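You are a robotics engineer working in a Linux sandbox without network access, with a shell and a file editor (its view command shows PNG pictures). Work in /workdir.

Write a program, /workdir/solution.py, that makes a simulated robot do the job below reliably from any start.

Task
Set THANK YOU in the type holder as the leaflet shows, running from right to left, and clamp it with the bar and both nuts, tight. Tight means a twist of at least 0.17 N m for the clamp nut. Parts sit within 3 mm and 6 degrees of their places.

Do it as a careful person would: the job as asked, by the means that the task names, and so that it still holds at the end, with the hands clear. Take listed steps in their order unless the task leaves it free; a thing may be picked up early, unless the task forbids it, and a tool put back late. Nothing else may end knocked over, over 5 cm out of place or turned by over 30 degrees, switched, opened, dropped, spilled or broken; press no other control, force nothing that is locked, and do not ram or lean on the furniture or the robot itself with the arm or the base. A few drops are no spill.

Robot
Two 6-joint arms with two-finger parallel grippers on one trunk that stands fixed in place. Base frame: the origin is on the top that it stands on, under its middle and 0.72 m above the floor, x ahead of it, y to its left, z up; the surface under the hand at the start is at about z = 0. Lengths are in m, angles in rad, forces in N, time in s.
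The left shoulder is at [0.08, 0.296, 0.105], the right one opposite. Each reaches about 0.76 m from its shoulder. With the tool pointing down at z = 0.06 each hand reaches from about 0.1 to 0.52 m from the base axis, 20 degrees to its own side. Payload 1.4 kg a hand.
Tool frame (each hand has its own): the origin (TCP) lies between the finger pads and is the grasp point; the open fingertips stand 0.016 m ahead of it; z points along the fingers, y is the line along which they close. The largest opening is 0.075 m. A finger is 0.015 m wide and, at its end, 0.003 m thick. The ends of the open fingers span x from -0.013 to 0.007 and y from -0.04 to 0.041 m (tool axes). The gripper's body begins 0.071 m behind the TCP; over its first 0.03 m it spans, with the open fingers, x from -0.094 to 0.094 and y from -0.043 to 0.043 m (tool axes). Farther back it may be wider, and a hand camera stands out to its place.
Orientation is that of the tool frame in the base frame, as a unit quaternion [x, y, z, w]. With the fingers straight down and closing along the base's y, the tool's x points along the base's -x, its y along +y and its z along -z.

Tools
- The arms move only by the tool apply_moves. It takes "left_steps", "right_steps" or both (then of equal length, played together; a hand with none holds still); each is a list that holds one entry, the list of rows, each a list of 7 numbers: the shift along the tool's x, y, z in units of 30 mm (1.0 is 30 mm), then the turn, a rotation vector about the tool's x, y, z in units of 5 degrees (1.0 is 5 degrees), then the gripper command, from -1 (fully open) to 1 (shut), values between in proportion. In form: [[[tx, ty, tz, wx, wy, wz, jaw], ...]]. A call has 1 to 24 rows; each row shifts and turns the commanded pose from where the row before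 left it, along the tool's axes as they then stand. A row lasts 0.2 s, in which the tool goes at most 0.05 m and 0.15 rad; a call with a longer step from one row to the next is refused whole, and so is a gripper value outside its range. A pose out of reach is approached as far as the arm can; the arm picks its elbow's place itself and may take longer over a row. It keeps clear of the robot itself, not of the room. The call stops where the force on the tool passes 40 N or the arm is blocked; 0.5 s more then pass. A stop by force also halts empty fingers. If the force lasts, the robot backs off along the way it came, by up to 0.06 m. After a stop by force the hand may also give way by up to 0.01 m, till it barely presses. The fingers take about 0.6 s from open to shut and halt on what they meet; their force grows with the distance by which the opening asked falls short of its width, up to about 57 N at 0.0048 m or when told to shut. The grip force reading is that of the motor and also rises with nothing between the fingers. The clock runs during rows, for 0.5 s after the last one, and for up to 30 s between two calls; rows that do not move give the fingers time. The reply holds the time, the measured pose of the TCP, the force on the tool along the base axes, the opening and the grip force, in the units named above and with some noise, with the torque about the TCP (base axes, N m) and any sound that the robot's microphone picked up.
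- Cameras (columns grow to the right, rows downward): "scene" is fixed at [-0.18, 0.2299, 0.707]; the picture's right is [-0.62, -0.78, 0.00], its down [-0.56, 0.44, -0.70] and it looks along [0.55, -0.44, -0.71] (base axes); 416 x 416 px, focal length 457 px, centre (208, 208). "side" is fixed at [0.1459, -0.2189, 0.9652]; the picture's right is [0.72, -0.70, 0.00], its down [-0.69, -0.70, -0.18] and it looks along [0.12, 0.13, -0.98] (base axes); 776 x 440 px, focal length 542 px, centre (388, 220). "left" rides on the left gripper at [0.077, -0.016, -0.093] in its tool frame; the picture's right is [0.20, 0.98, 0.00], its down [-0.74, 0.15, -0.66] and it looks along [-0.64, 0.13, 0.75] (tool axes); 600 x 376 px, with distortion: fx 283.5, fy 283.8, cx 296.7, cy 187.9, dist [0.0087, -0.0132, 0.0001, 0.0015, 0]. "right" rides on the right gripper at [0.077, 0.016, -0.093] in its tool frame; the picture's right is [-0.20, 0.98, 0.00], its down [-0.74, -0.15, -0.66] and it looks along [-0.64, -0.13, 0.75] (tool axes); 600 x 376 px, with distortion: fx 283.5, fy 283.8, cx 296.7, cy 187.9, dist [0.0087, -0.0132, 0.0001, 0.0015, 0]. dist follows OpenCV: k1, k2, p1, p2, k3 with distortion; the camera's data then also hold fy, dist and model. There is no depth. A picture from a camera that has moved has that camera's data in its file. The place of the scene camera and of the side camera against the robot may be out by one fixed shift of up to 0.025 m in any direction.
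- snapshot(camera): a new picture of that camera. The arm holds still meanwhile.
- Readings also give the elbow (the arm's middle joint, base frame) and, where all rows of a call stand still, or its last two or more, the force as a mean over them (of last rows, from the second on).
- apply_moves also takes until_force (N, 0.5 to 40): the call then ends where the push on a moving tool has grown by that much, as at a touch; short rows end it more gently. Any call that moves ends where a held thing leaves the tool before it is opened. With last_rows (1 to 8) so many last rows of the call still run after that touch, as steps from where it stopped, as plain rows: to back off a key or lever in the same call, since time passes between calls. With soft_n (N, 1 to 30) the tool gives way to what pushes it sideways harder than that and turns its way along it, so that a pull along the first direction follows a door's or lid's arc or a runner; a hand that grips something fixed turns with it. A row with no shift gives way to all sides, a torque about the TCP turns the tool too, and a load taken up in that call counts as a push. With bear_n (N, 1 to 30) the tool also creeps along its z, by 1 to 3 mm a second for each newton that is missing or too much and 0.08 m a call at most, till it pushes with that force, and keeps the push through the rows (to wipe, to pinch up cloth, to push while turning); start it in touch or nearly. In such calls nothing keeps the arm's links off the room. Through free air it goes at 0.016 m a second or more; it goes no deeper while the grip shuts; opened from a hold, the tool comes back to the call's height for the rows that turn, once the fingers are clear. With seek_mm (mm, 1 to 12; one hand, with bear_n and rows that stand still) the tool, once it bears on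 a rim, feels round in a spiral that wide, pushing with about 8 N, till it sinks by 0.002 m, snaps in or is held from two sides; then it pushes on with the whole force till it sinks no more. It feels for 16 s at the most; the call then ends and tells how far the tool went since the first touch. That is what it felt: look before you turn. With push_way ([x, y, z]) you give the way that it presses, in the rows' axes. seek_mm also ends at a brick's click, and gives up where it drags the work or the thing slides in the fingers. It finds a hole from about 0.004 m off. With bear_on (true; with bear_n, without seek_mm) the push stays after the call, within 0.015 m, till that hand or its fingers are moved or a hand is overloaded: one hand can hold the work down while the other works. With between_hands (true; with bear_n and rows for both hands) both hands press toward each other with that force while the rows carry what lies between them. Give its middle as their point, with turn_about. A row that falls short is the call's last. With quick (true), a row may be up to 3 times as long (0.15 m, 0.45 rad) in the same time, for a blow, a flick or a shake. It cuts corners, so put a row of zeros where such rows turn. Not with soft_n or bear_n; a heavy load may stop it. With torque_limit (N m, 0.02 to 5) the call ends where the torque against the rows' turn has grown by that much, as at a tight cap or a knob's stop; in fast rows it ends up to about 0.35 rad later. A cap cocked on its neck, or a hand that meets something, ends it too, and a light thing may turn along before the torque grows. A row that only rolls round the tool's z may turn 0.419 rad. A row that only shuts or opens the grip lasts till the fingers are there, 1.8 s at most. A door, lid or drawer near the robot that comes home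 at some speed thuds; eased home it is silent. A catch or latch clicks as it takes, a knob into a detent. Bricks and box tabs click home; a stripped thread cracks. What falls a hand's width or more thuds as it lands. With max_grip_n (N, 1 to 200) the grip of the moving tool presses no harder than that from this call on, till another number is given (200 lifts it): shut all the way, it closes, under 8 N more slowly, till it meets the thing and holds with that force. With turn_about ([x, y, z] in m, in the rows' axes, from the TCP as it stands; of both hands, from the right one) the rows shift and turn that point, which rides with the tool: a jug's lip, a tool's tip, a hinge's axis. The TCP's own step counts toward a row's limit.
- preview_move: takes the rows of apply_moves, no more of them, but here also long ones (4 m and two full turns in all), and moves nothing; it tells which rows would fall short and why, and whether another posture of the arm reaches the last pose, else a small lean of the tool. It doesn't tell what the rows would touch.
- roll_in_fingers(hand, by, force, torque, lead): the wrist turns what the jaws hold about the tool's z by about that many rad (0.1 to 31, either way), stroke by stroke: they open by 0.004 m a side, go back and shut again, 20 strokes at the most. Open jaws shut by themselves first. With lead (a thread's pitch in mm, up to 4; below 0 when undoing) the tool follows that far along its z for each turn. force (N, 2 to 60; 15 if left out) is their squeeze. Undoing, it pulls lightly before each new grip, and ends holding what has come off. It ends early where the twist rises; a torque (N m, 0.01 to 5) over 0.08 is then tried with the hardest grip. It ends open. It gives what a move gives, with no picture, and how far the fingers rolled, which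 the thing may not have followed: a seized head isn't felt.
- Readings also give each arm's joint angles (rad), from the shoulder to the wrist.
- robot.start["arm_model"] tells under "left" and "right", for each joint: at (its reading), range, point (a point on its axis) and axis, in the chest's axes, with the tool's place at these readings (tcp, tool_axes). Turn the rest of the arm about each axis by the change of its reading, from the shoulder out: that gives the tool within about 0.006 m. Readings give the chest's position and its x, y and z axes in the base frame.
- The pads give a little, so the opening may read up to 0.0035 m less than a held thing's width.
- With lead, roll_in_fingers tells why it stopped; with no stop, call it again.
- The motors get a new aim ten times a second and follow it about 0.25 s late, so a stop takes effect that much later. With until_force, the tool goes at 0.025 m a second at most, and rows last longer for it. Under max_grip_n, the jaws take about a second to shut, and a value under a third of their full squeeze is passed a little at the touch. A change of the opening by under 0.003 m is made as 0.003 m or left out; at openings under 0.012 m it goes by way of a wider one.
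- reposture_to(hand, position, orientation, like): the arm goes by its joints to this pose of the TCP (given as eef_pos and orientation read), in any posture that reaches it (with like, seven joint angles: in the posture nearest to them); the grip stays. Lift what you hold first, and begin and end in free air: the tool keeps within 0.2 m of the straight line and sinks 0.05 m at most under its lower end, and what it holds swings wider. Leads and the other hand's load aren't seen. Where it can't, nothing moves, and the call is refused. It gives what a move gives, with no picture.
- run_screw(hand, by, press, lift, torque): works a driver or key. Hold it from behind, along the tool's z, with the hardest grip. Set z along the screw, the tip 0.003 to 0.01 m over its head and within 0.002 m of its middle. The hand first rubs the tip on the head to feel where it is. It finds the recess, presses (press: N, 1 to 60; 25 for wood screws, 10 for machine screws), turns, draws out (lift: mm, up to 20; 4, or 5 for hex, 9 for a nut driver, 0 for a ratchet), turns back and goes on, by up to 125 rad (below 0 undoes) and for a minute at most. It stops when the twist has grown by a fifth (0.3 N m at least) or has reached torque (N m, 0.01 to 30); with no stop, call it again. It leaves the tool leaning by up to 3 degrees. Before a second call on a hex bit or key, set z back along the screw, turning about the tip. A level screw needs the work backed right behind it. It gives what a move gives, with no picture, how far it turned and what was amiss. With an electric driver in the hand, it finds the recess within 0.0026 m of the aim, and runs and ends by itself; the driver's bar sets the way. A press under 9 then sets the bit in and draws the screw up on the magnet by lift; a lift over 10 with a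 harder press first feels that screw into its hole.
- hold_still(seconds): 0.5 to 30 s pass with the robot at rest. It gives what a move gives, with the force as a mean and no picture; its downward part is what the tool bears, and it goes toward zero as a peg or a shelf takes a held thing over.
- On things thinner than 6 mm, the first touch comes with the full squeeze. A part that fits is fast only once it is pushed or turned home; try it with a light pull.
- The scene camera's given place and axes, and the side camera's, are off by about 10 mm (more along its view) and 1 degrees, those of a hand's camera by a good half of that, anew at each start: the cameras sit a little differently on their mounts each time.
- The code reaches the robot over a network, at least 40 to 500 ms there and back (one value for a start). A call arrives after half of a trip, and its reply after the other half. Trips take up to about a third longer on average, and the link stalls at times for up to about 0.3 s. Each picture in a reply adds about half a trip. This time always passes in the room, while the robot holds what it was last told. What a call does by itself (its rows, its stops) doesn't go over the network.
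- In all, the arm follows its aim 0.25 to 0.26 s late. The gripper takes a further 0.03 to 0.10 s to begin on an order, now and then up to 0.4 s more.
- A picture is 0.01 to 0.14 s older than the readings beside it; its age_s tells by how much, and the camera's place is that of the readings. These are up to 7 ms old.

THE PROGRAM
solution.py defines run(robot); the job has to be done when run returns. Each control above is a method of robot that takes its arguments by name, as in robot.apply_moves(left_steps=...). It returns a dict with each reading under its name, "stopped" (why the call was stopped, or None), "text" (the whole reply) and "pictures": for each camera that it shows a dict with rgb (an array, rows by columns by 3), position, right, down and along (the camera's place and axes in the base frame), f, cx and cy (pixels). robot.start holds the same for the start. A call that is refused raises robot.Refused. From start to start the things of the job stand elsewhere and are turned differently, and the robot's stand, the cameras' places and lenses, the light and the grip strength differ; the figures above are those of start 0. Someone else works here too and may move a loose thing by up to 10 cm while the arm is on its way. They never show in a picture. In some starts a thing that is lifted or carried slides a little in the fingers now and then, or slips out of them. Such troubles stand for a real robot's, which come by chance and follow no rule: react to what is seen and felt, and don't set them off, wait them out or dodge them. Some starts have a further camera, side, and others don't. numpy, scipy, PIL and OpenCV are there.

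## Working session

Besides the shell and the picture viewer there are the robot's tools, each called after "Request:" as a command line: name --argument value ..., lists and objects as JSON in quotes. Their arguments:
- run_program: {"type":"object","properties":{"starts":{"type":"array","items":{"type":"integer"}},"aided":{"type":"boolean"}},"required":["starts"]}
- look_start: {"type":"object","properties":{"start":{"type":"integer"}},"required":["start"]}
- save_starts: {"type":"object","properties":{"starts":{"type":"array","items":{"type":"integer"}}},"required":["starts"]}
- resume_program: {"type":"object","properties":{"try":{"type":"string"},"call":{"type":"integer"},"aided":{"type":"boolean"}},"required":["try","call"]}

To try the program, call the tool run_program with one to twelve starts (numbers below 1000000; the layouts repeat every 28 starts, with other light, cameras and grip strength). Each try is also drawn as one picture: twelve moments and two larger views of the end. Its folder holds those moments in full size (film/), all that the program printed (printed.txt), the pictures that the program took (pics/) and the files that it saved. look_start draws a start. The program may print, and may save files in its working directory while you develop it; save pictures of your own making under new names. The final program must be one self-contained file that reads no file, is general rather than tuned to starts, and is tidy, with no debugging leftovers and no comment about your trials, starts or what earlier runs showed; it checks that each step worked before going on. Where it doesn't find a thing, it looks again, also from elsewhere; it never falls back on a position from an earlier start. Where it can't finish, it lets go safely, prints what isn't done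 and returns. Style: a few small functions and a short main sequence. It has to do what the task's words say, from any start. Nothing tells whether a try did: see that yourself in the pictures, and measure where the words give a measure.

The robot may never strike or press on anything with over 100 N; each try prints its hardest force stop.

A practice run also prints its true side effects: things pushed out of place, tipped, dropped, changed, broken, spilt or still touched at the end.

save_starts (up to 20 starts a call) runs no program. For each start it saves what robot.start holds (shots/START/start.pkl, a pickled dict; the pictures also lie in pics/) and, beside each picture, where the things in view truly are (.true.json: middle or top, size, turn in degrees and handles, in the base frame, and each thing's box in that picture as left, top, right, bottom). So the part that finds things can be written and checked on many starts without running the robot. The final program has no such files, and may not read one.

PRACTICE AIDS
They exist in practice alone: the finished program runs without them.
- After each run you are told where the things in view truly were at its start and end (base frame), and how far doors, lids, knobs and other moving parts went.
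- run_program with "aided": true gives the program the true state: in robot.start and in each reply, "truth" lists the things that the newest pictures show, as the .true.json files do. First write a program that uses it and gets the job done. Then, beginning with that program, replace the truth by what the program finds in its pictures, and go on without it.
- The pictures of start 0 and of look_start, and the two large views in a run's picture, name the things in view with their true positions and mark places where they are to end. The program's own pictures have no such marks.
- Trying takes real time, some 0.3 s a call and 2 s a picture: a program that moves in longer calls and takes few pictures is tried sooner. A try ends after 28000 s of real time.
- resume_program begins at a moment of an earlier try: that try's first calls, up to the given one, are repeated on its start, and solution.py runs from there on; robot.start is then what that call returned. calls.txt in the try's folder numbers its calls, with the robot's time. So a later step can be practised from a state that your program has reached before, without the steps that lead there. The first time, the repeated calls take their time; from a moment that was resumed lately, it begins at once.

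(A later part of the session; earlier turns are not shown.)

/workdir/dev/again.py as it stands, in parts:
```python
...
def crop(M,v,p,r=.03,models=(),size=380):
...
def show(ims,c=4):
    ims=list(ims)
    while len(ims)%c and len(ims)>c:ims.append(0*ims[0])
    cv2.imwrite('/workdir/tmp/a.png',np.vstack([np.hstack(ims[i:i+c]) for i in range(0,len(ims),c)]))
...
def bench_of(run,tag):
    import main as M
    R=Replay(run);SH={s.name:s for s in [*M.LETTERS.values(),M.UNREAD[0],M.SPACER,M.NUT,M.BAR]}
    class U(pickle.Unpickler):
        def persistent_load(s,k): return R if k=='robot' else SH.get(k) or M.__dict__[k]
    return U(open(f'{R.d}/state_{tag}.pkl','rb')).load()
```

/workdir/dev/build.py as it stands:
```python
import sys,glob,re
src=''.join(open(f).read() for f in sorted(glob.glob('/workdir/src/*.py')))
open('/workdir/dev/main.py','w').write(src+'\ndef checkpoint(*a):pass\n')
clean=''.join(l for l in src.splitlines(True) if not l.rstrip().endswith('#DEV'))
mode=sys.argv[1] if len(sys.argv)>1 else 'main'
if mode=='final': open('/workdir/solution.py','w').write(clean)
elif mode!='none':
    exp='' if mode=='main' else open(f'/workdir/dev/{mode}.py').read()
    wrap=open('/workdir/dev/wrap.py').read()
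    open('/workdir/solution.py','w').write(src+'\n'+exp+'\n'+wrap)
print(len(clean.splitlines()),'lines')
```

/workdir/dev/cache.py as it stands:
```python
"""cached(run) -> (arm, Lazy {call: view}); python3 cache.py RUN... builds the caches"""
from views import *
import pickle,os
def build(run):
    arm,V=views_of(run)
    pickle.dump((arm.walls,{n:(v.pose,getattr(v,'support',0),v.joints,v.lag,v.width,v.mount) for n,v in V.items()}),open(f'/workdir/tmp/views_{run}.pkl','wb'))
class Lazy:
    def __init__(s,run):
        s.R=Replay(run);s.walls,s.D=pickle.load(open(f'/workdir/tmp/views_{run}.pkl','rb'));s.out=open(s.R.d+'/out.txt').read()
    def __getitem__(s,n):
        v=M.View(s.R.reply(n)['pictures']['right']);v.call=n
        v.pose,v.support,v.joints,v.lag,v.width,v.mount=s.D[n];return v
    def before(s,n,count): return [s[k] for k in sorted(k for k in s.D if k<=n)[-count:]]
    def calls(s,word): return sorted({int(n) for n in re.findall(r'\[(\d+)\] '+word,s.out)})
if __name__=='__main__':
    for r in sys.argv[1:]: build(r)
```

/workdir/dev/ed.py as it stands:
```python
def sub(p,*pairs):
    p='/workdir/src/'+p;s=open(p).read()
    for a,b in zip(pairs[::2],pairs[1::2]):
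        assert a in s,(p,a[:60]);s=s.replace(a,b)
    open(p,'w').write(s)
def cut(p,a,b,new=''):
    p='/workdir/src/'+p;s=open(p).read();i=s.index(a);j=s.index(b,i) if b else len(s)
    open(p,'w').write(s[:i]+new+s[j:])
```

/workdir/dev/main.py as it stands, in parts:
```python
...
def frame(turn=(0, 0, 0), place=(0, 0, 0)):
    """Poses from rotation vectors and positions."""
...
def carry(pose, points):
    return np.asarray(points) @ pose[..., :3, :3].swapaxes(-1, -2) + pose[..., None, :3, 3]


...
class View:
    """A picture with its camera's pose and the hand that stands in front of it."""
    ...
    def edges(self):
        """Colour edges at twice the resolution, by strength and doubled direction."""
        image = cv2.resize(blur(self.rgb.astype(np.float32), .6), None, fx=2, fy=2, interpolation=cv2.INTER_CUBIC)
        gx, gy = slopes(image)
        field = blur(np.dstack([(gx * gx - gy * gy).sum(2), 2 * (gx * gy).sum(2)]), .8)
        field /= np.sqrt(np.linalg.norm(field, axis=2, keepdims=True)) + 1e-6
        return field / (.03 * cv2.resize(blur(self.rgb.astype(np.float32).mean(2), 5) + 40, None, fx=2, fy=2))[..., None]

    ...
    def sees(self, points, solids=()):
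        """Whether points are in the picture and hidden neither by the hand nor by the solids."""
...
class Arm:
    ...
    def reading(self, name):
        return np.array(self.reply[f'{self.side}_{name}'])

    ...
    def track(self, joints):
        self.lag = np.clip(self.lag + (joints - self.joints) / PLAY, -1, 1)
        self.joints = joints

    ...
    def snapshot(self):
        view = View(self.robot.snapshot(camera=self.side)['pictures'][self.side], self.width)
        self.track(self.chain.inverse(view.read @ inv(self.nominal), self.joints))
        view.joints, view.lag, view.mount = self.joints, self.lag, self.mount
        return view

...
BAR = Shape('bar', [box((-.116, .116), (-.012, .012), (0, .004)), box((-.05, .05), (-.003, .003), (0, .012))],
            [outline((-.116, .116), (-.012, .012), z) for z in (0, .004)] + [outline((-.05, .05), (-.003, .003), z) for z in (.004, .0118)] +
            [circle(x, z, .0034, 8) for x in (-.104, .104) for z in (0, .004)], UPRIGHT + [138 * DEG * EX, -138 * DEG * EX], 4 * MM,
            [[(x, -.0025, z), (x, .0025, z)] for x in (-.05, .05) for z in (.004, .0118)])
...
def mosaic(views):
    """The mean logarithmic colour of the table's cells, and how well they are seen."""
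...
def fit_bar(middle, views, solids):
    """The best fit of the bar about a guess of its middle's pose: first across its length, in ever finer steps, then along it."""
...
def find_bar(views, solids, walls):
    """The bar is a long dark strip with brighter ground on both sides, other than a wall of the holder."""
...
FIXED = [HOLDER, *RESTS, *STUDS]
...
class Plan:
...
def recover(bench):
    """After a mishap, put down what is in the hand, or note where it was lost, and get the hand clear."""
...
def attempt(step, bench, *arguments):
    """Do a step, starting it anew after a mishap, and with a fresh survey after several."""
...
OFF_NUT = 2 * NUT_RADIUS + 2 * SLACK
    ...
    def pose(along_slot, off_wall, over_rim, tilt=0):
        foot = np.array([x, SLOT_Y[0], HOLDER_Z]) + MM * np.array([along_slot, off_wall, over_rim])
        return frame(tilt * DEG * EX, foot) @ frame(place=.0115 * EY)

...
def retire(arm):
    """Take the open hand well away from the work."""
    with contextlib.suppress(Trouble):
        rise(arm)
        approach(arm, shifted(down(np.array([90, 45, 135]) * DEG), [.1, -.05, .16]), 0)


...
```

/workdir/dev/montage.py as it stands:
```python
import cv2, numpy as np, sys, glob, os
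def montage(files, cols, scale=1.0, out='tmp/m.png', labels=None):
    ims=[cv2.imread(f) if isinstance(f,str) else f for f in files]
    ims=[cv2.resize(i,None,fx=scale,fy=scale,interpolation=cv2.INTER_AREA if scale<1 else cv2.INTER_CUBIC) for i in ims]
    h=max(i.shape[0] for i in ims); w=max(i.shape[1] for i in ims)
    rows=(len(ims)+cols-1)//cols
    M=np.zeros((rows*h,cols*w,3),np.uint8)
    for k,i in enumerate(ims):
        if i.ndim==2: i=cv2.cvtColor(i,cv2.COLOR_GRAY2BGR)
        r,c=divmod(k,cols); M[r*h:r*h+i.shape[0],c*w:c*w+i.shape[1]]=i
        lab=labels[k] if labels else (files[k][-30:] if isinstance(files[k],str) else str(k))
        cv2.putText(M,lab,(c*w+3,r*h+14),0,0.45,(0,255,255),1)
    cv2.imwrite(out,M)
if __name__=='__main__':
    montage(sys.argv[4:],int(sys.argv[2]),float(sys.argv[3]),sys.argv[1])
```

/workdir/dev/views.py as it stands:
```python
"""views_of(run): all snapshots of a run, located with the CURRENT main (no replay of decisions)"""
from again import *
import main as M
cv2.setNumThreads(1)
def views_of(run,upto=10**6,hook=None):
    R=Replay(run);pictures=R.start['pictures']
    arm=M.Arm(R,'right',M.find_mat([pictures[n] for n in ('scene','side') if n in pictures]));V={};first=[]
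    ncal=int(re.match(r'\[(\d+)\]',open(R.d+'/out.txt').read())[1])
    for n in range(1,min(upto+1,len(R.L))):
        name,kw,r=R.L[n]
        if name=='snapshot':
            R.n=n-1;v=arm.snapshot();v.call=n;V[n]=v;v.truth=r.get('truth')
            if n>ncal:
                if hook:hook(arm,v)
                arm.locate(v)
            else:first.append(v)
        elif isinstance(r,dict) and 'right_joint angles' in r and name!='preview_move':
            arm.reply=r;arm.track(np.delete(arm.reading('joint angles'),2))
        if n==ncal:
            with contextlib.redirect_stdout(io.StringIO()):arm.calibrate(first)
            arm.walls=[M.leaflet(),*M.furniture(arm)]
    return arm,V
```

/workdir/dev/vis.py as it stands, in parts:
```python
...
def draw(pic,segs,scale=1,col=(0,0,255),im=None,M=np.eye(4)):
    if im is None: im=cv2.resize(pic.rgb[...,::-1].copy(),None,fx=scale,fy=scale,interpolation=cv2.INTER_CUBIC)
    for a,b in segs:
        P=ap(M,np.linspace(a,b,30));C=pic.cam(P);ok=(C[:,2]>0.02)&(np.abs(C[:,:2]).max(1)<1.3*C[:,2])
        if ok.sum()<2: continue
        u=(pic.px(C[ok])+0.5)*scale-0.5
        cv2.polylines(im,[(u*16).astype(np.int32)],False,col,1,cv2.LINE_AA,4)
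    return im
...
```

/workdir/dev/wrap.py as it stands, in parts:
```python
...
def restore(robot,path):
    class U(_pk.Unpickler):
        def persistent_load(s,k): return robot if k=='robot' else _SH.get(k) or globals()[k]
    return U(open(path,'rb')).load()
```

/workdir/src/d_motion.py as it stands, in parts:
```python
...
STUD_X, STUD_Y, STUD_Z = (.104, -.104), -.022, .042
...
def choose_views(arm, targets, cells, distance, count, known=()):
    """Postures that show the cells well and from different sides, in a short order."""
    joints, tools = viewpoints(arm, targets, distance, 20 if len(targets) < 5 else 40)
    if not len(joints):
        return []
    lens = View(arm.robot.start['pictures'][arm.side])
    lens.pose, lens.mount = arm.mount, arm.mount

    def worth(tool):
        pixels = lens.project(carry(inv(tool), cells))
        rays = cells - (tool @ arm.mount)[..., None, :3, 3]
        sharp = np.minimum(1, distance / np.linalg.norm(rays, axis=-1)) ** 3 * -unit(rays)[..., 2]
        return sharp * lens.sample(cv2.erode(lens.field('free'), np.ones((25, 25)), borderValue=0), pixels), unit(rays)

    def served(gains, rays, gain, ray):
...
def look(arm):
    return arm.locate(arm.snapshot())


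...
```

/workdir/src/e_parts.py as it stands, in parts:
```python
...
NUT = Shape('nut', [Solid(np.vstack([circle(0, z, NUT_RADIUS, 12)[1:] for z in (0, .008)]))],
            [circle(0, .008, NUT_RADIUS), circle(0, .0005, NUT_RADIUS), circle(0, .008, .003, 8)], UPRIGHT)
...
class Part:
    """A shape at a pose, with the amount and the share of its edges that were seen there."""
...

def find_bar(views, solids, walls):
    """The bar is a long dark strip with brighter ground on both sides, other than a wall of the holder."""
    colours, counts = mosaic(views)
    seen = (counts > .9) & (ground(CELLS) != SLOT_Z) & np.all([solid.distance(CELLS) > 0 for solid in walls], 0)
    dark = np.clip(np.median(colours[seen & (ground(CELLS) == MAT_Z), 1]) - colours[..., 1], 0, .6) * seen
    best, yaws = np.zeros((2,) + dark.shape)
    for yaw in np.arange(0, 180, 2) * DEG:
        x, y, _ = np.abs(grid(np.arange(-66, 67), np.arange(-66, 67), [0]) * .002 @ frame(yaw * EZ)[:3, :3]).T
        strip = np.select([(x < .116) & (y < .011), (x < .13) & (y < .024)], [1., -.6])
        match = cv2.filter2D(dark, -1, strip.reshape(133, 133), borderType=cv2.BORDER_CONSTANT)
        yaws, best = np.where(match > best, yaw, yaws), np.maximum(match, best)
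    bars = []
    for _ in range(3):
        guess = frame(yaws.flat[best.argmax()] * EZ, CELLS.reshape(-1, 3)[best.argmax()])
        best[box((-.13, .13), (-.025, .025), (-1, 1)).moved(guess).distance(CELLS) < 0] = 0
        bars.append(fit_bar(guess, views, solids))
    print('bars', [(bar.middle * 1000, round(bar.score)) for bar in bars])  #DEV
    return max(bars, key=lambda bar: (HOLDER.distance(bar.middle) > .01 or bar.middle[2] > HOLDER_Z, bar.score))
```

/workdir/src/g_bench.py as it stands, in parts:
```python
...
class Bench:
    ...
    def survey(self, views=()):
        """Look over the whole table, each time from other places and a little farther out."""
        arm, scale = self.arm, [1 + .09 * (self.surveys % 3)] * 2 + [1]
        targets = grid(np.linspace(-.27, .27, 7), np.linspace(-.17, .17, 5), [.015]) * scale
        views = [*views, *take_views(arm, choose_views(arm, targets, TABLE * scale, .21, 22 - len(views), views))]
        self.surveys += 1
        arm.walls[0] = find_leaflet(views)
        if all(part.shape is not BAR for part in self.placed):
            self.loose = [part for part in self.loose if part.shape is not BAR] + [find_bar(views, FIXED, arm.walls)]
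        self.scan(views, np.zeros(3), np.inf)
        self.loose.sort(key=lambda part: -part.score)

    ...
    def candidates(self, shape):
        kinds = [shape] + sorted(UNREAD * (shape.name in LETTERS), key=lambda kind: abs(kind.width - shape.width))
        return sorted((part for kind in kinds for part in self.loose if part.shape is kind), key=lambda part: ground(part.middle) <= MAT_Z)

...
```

View /workdir/tmp/a.png

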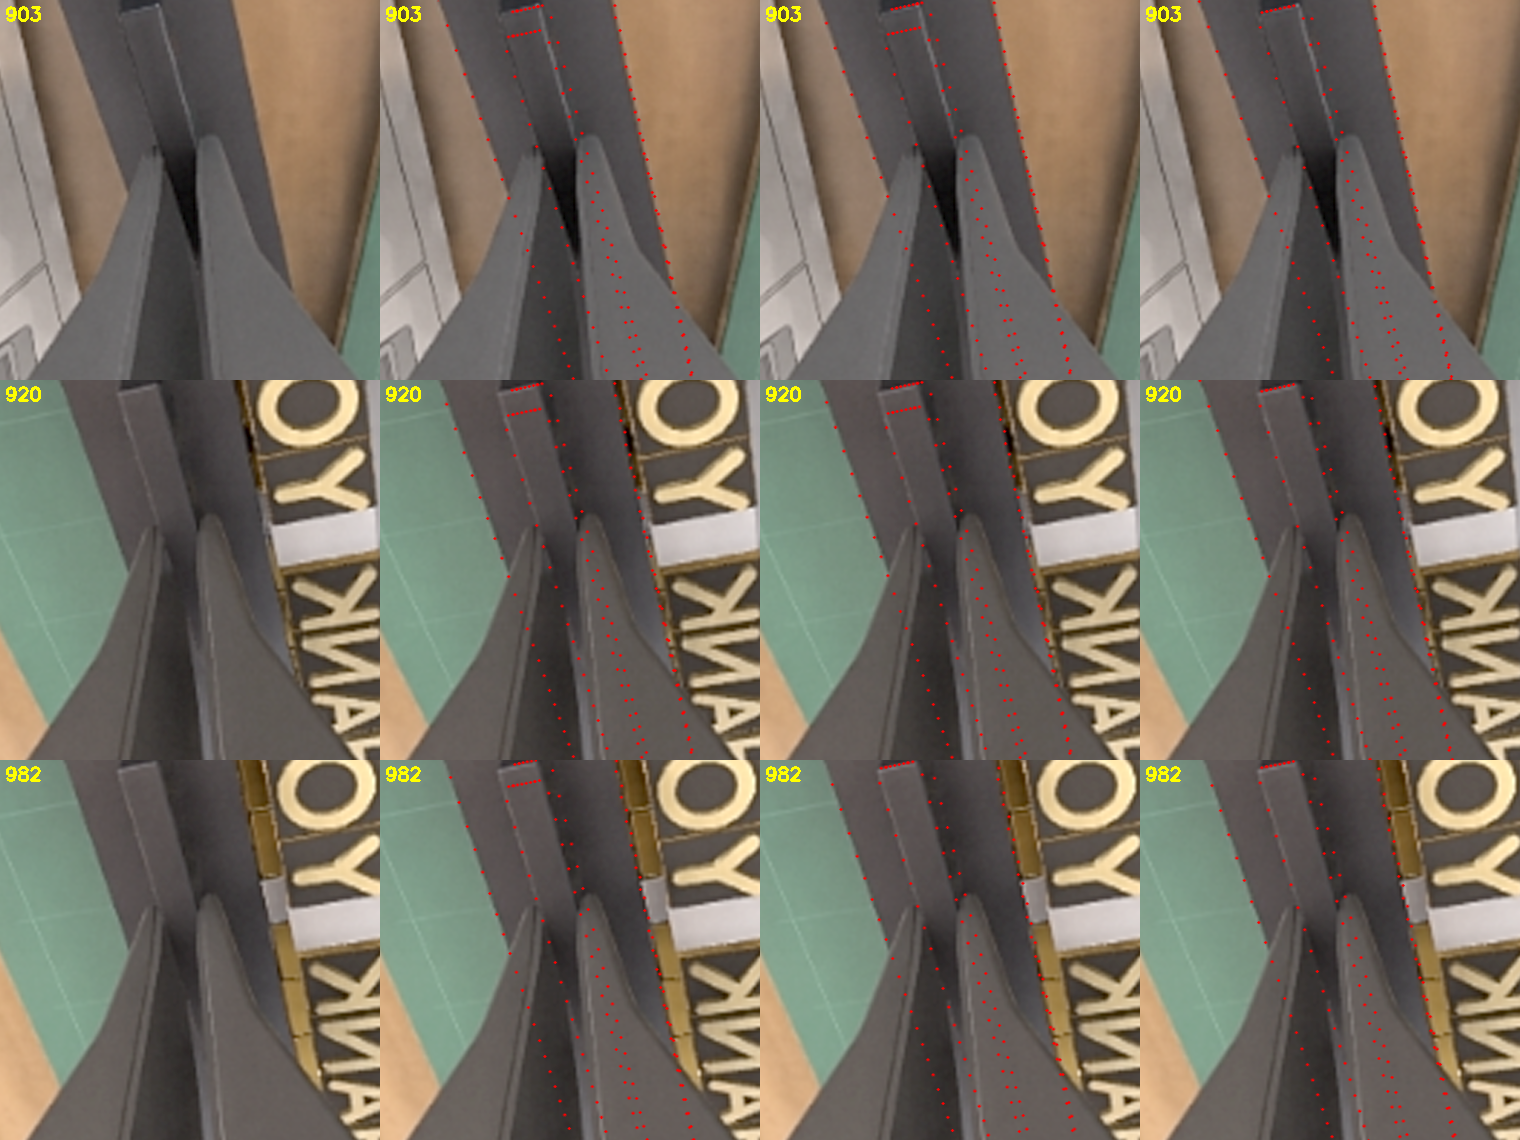

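```bash
cd /workdir/dev; cat > d8.py <<'E'
from again import *
from cache import Lazy
import main as M
from main import *
L=Lazy('039_start153');V=L.before(191,22)
b=bench_of('039_start153',0);bar=[p for p in b.loose if p.shape is BAR][0]
print([(v.call,round(v.support,2),int(v.sees(carry(bar.pose,BAR.edges[:,0])).sum())) for v in V])
f=find_bar(V,FIXED,L.walls);print(f.middle,f.score,f.support)
g=fit_bar(bar.pose@frame(place=BAR.middle),V,FIXED);print(g.middle,g.score,g.support)
ims=[cv2.resize(draw(v,[carry(f.pose,BAR.edges[:,0])]),None,fx=.5,fy=.5,interpolation=cv2.INTER_AREA) for v in V]
col,cnt=mosaic(V);ims.append(cv2.resize(np.rot90(np.exp(col)[...,::-1].clip(0,255).astype(np.uint8)),(300,188)))
ims+=[cv2.resize(crop(M,L[1084],np.array([-.150,.174,.01]),.03),(300,188))]
show(ims,5)
E
OMP_NUM_THREADS=1 python3 d8.py
```

```text
[(125, np.float64(0.6), 87), (128, np.float64(0.61), 12), (131, np.float64(0.6), 265), (134, np.float64(0.54), 286), (137, np.float64(0.68), 26), (140, np.float64(0.73), 0), (143, np.float64(0.0), 0), (146, np.float64(0.52), 205), (149, np.float64(0.56), 35), (152, np.float64(0.59), 231), (155, np.float64(0.66), 0), (158, np.float64(0.6), 64), (161, np.float64(0.56), 0), (165, np.float64(0.48), 0), (169, np.float64(0.6), 0), (172, np.float64(0.65), 54), (175, np.float64(0.57), 264), (178, np.float64(0.49), 317), (181, np.float64(0.67), 0), (184, np.float64(0.58), 36), (187, np.float64(0.64), 0), (191, np.float64(0.52), 0)]
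bars [(array([-10.86, 112.76,   5.54]), 74), (array([ 0.97, 32.39, 11.69]), 49), (array([-338.4 ,  -39.88,   15.15]), -156)]
[-0.01  0.11  0.01] 73.83773109988962 0.443587736989782
[-0.01  0.1   0.02] 352.5294000574971 0.6734433765175232
```

View /workdir/tmp/a.png

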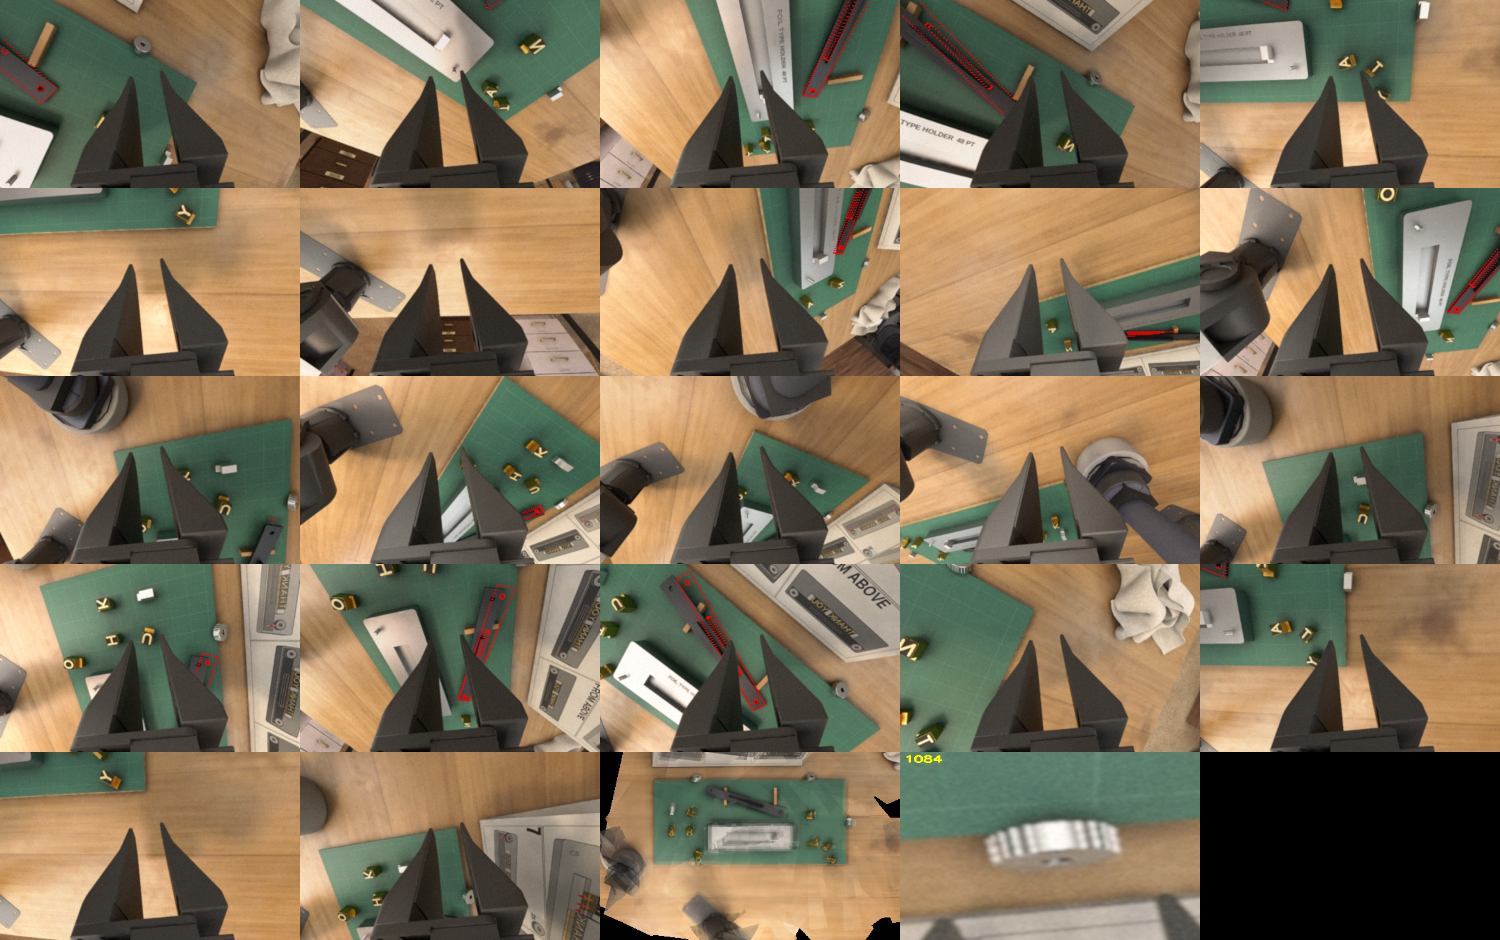

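```bash
cd /workdir/dev; python3 - <<'E'
from ed import *
sub('d_motion.py',"    lens = View(arm.robot.start['pictures'][arm.side])\n","    lens = View(arm.robot.start['pictures'][arm.side], arm.width)\n")
sub('e_parts.py',"def find_bar(views, solids, walls):","def find_bar(views, solids, walls, formers):",
"""    bars = []
    for _ in range(3):
        guess""","""    bars = [fit_bar(former.pose @ frame(place=BAR.middle), views, solids) for former in formers]
    for _ in range(3):
        guess""")
sub('g_bench.py',"""            self.loose = [part for part in self.loose if part.shape is not BAR] + [find_bar(views, FIXED, arm.walls)]
""","""            bar = find_bar(views, FIXED, arm.walls, self.candidates(BAR))
            self.loose = [part for part in self.loose if part.shape is not BAR] + [bar]
""")
E
cat exp7.py | head -20; cat > exp8.py <<'E'
def run(robot):
    bench=restore(robot,'/workdir/runs/039_start147/state_13.pkl');arm=bench.arm
    arm.reply=robot.start;arm.track(np.delete(arm.reading('joint angles'),2));arm.adrift=True;arm.aim=arm.joints;arm.opening=OFF_NUT
    if not robot.start['pictures'].get('right'):robot.start['pictures'].update(robot.snapshot(camera='right')['pictures'])
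    bench.loose=[p for p in bench.loose if p.shape is not NUT]
    bench.placed.append(Part(NUT,frame(place=[STUD_X[1],STUD_Y,STUD_Z])))
    look(arm);recover(bench)
    attempt(clamp,bench,STUD_X[1]);retire(arm);print('done')
E
python3 build.py exp8; sed -n 862,868p ../runs/039_start147/calls.txt | cut -c1-120
```

```text
def run(robot):
    bench=restore(robot,'/workdir/runs/036_start99/state_10.pkl');arm=bench.arm
    arm.reply=robot.start;arm.track(np.delete(arm.reading('joint angles'),2));arm.adrift=True;arm.aim=arm.joints;arm.leads=LEADS
    home=np.array([.6,.1,1.8,1.3,1.57,0.]);arm.jump(home)
    rng=np.random.default_rng(1);N=20000
    P=np.array([-.1045,-.120,.02])+rng.uniform(-1,1,(N,3))*[.018,.018,.012]
    lean=rng.uniform(0,55,N)[:,None]*DEG*heading(rng.uniform(0,6.3,N))
    tools=frame(lean,P)@down(rng.uniform(0,6.3,N))@frame(place=-PINCH)
    joints,room=arm.solve(tools)
    lim=np.minimum(joints-arm.chain.limits[:,0],arm.chain.limits[:,1]-joints).min(1)
    ok=np.flatnonzero((room>-.05)&(lim>.01)&(hand_points(tools,np.full(N,.02))[...,2].min(1)>0))[:1300]
    res=[];print(len(ok))
    for k,i in enumerate(ok):
        if k%650==0:arm.grip((.026,.014)[k//650]);arm.jump(home)
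        arm.opening=(.026,.014)[k%2]
        q=joints[i];safe=np.r_[min(q[0],1.1),.2,1.7,1.2,1.57,q[5]]
        try:text=robot.preview_move(right_steps=[arm.rows([safe,(safe+q)/2,q]).tolist()])['text']
        except robot.Refused as e:text='REF '+str(e)
        res.append((q,tools[i],text,arm.width,arm.opening))
    _pk.dump(res,open('prev.pkl','wb'))
1898 lines
862 1877.9 s apply_moves
863 1878.1 s snapshot
864 1880.1 s apply_moves
865 1880.2 s snapshot
866 1881.3 s reposture_to
867 1885.0 s apply_moves
868 1885.3 s preview_move
```

```bash
cd /workdir; cat dev/exp8.py; cat dev/build.py; ls runs | tail -12; ls runs/039_start147
```

```text
def run(robot):
    bench=restore(robot,'/workdir/runs/039_start147/state_13.pkl');arm=bench.arm
    arm.reply=robot.start;arm.track(np.delete(arm.reading('joint angles'),2));arm.adrift=True;arm.aim=arm.joints;arm.opening=OFF_NUT
    if not robot.start['pictures'].get('right'):robot.start['pictures'].update(robot.snapshot(camera='right')['pictures'])
    bench.loose=[p for p in bench.loose if p.shape is not NUT]
    bench.placed.append(Part(NUT,frame(place=[STUD_X[1],STUD_Y,STUD_Z])))
    look(arm);recover(bench)
    attempt(clamp,bench,STUD_X[1]);retire(arm);print('done')
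import sys,glob,re
src=''.join(open(f).read() for f in sorted(glob.glob('/workdir/src/*.py')))
open('/workdir/dev/main.py','w').write(src+'\ndef checkpoint(*a):pass\n')
clean=''.join(l for l in src.splitlines(True) if not l.rstrip().endswith('#DEV'))
mode=sys.argv[1] if len(sys.argv)>1 else 'main'
if mode=='final': open('/workdir/solution.py','w').write(clean)
elif mode!='none':
    exp='' if mode=='main' else open(f'/workdir/dev/{mode}.py').read()
    wrap=open('/workdir/dev/wrap.py').read()
    open('/workdir/solution.py','w').write(src+'\n'+exp+'\n'+wrap)
print(len(clean.splitlines()),'lines')
038_start122
038_start127
038_start128
038_start133
038_start139
039_start145
039_start147
039_start148
039_start153
039_start157
039_start162
039_start163
calls.txt
film
film.png
log.pkl
out.txt
pics
printed.txt
solution.py
state_0.pkl
state_1.pkl
state_10.pkl
state_11.pkl
state_12.pkl
state_13.pkl
state_2.pkl
state_3.pkl
state_4.pkl
state_5.pkl
state_6.pkl
state_7.pkl
state_8.pkl
state_9.pkl
```

```bash
cd /workdir; wc -l src/*; cat src/i_job.py
```

```text
  165 src/a_geometry.py
  224 src/b_view.py
  291 src/c_arm.py
  163 src/d_motion.py
  339 src/e_parts.py
  154 src/f_grips.py
  161 src/g_bench.py
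  207 src/h_hands.py
  217 src/i_job.py
 1921 total


# ---------------------------------------------------------------- the job

ROW_X = SLOT_X[1] - np.cumsum([shape.width for shape in ROW]) + [shape.width / 2 for shape in ROW]
SEATED_Z = HOLDER_Z + .004
OFF_NUT = 2 * NUT_RADIUS + 2 * SLACK
TWIST = .26


def seat_type(bench, index):
    """Tip a type into the slot foot first, square it on the wall, and push it up to its neighbour."""
    arm, x = bench.arm, ROW_X[index]
    goal = fetch(bench, ROW[index], frame([[0 * EX, 15 * DEG * EX]], [x, np.mean(SLOT_Y), SLOT_Z]))

    def pose(along_slot, off_wall, over_rim, tilt=0):
        foot = np.array([x, SLOT_Y[0], HOLDER_Z]) + MM * np.array([along_slot, off_wall, over_rim])
        return frame(tilt * DEG * EX, foot) @ frame(place=.0115 * EY)

    def move(*steps):
        for step in steps:
            arm.follow(pose(*step) @ bench.grip)
            print(' step', step, gap(arm.tool, pose(*step) @ bench.grip) * np.repeat([1000, 57.3], 3), arm.reading('ft_force'))  #DEV

    side = 1 if index == len(ROW) - 1 else -6
    carry_over(bench, pose(-6, 3, 3, 12)[None], .015)
    for _ in range(6):
        check_hold(bench)
        arm.reach(pose(-6, 3, 3, 12) @ bench.grip, CLOSELY)
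        check_hold(bench)
        move(*[(2, 3, 3, 12)] * (side > 0), (side, 3, -4, 12), (side, -7, -5, 10), (side, -7, -6, -2), (side, -4, -9, -1))
        if bench.carried[2, 3] < HOLDER_Z - .004:
            break
        print('RETRY')  #DEV
        move((side, 0, 8))
    else:
        raise Trouble(f'the {ROW[index].name} does not go into the slot')
    move((3, 0, -8), (0, 0, -11))
    part = let_go(bench, goal)

    def sits(views):
        return bench.sight(part, views) and np.all(np.abs(gap(part.pose, pose(-1, 0, -9))) < [.003, .002, .002, .09, .09, .09])

    if not (sits([look(arm)]) or sits(bench.close_views(part))):
        raise Trouble(f'the {part.shape.name} does not sit in the slot')
    bench.accept(part)


def peck(bench, entry, leeway, depth):
    """Hover over the pose at which a hole meets its stud, then sink on the shoulder alone, which keeps the aim.

    Gives the pose that the held part gets to.
    """
    arm = bench.arm
    arm.follow(shifted(entry, .007 * EZ) @ bench.grip)
    check_hold(bench)
    tool = entry @ bench.grip
    posture = arm.postures(tool)
    upward = np.eye(6)[1] / arm.slopes(posture)[1, 2]
    arm.reach(arm.tool_at(posture + .004 * upward), leeway, 6)
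    arm.swing(arm.posture + (tool[2, 3] - depth - arm.tool[2, 3]) * upward, free=False, pace=.1)
    check_hold(bench)
    print('peck', gap(bench.carried, entry) * np.repeat([1000, 57.3], 3))  #DEV
    return bench.carried


def dithers(count):
    """Small shifts on a widening spiral, for tries after the first ones."""
    turns = np.maximum(0, np.arange(count) - 2)
    return .5 * MM * np.sqrt(turns)[:, None] * heading(2.4 * turns)


def lay_bar(bench):
    """Lower the bar over both studs."""
    goal = fetch(bench, BAR, frame(np.outer([0, np.pi], EZ), [0, STUD_Y, HOLDER_Z])[:, None])
    entry = shifted(goal, (STUD_Z - HOLDER_Z) * EZ)
    carry_over(bench, entry[None], .018)
    for shift in dithers(14):
        pose = peck(bench, shifted(entry, shift), MM * np.array([.8, .8, 2.5, 20, 10, 7]), .007)
        if carry(pose, np.outer(STUD_X, EX))[:, 2].max() < STUD_Z - .003:
            break
    else:
        raise Trouble('the bar does not go over the studs')
    bench.arm.follow(shifted(goal, -MM * EZ) @ bench.grip)
    let_go(bench, goal, 3 * MM)
    bar = bench.find(BAR)
    if np.abs(carry(bar.pose, BAR.corners) - carry(goal, BAR.corners)).max() > 2.5 * MM:
        raise Trouble('the bar does not lie on the holder')
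    bar.pose = goal
    bench.accept(bar)


def nut_height(views, x):
    """How high the nut on a stud is."""
    seeds = frame(place=grid([x], [STUD_Y], np.arange(SEATED_Z, STUD_Z, MM)))
    nut = refine(NUT, seeds, views, [], [.0003, .0003, .002, .01, .01, .1])[0]
    print('nut', nut.pose[:3, 3] * 1000, round(nut.support, 2))  #DEV
    if nut.support < .5:
        raise Trouble('the nut is not on its stud')
    return nut.pose[2, 3]


def ring(arm, x, height):
    """The postures, in clockwise order, in which the fingers hold a nut on a stud."""
    joints, room = arm.solve(shifted(down(np.arange(0, 360, 7.5) * DEG), [x, STUD_Y, height + .019]))
    joints = joints[room > .15]
    return joints[np.argsort(joints[:, 5])]


def wind_to(arm, x, height, index):
    """Turn the open hand about a nut to one of its postures, a little raised to clear the bar."""
    goal, postures = ring(arm, x, height)[index], ring(arm, x, height + 3 * MM)
    now, then = (np.abs(postures[:, 5] - joints[5]).argmin() for joints in (arm.joints, goal))
    arm.swing(*postures[np.linspace(now, then, abs(now - then) + 1).astype(int)])


def spin(arm, x, height):
    """Turn a nut through one stroke with a grip so light that it slips once the nut is seated."""
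    arm.reach(arm.tool_at(ring(arm, x, height)[0]), CLOSELY)
    arm.grip(0, 10)
    with contextlib.suppress(Trouble):
        arm.swing(*ring(arm, x, max(SEATED_Z, height - .6 * MM))[1:], free=False)
    arm.grip(OFF_NUT)


def tighten(arm, x):
    """Turn a seated nut with the full grip; gives the twist beyond what the same turn takes with open fingers."""
    postures = ring(arm, x, SEATED_Z)
    first = np.abs(postures[:, 5] + 20 * DEG).argmin()

    def twists(lift, limits):
        for posture, limit in zip(postures[first + 1:], limits):
            arm.follow(shifted(arm.tool_at(posture), lift * EZ))
            yield arm.reading('wrist_torque')[2]
            print(' twist', arm.reading('wrist_torque'), limit, arm.reading('ft_force'), [k for k in arm.reply if 'sound' in k])  #DEV
            if arm.reading('wrist_torque')[2] > limit:
                return

    wind_to(arm, x, SEATED_Z, first)
    idle = np.array(list(twists(3 * MM, [np.inf] * 7)))
    wind_to(arm, x, SEATED_Z, first)
    look(arm)
    arm.reach(arm.tool_at(postures[first]), CLOSELY)
    arm.grip(0)
    twist = max(loaded - empty for loaded, empty in zip(twists(0, idle + TWIST), idle))
    arm.grip(OFF_NUT)
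    return twist


def put_nut(bench, x):
    """Set a nut on a stud. It is on when the camera sees it in line with where the thread begins."""
    arm, thread = bench.arm, np.array([x, STUD_Y, STUD_Z - 2 * MM])
    goal = fetch(bench, NUT, frame(np.outer(np.arange(0, 360, 30) * DEG, EZ), [x, STUD_Y, STUD_Z])[:, None])
    carry_over(bench, goal[None], .015)
    for tries, shift in enumerate(dithers(10)):
        miss = peck(bench, shifted(goal, shift), MM * np.array([.7, .7, 2.5, 25, 25, 100]), .005)[:3, 3] - thread
        print('off line', np.cross(miss, unit(thread - (arm.tool @ arm.mount)[:3, 3])) * 1000)  #DEV
        if np.linalg.norm(np.cross(miss, unit(thread - (arm.tool @ arm.mount)[:3, 3]))) < (.75 + .05 * tries) * MM:
            break
    else:
        raise Trouble('the nut does not go on its stud')
    arm.grip(OFF_NUT)
    bench.accept(bench.release(goal))


def return_to(bench, nut):
    """Bring the open hand back to a nut that was left on a stud; one that is gone counts as loose again."""
    arm, x, views = bench.arm, nut.middle[0], bench.close_views(nut)
    bench.placed.remove(nut)
    bench.loose.insert(0, nut)
    height = nut_height(views, x)
    bench.accept(nut)
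    arm.opening = OFF_NUT
    approach(arm, arm.tool_at(ring(arm, x, height)), HOVER)


def clamp(bench, x):
    """Put a nut on a stud, unless one is there, run it down and tighten it."""
    arm = bench.arm
    if apart(bench.placed[-1].middle, [x, STUD_Y, 0]) < .01:
        return_to(bench, bench.placed[-1])
    else:
        put_nut(bench, x)
    height = nut_height([look(arm)], x)
    for _ in range(18):
        wind_to(arm, x, height, 0)
        height = nut_height([look(arm)], x)
        spin(arm, x, height)
        if height < SEATED_Z + .4 * MM and tighten(arm, x) > .8 * TWIST:
            return rise(arm)
    raise Trouble('the nut does not get tight')


def retire(arm):
    """Take the open hand well away from the work."""
    with contextlib.suppress(Trouble):
        rise(arm)
        approach(arm, shifted(down(np.array([90, 45, 135]) * DEG), [.1, -.05, .16]), 0)


def run(robot):
    steps = [(f'the {shape.name} at place {index + 1} from the right', seat_type, index) for index, shape in enumerate(ROW)]
    steps += [('the bar', lay_bar), ('the right nut', clamp, STUD_X[0]), ('the left nut', clamp, STUD_X[1])]
    try:
        arm, views = prepare(robot)
        bench = Bench(arm)
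        try:
            attempt(Bench.survey, bench, views)
            while steps:
                checkpoint(bench, 14 - len(steps))  #DEV
                attempt(steps[0][1], bench, *steps[0][2:])
                steps.pop(0)
        finally:
            retire(arm)
        print('THANK YOU is set and clamped.')
    except Failure as failure:
        print(f'Stopped, as {failure}. Not done: {", ".join(step[0] for step in steps)}.')
```

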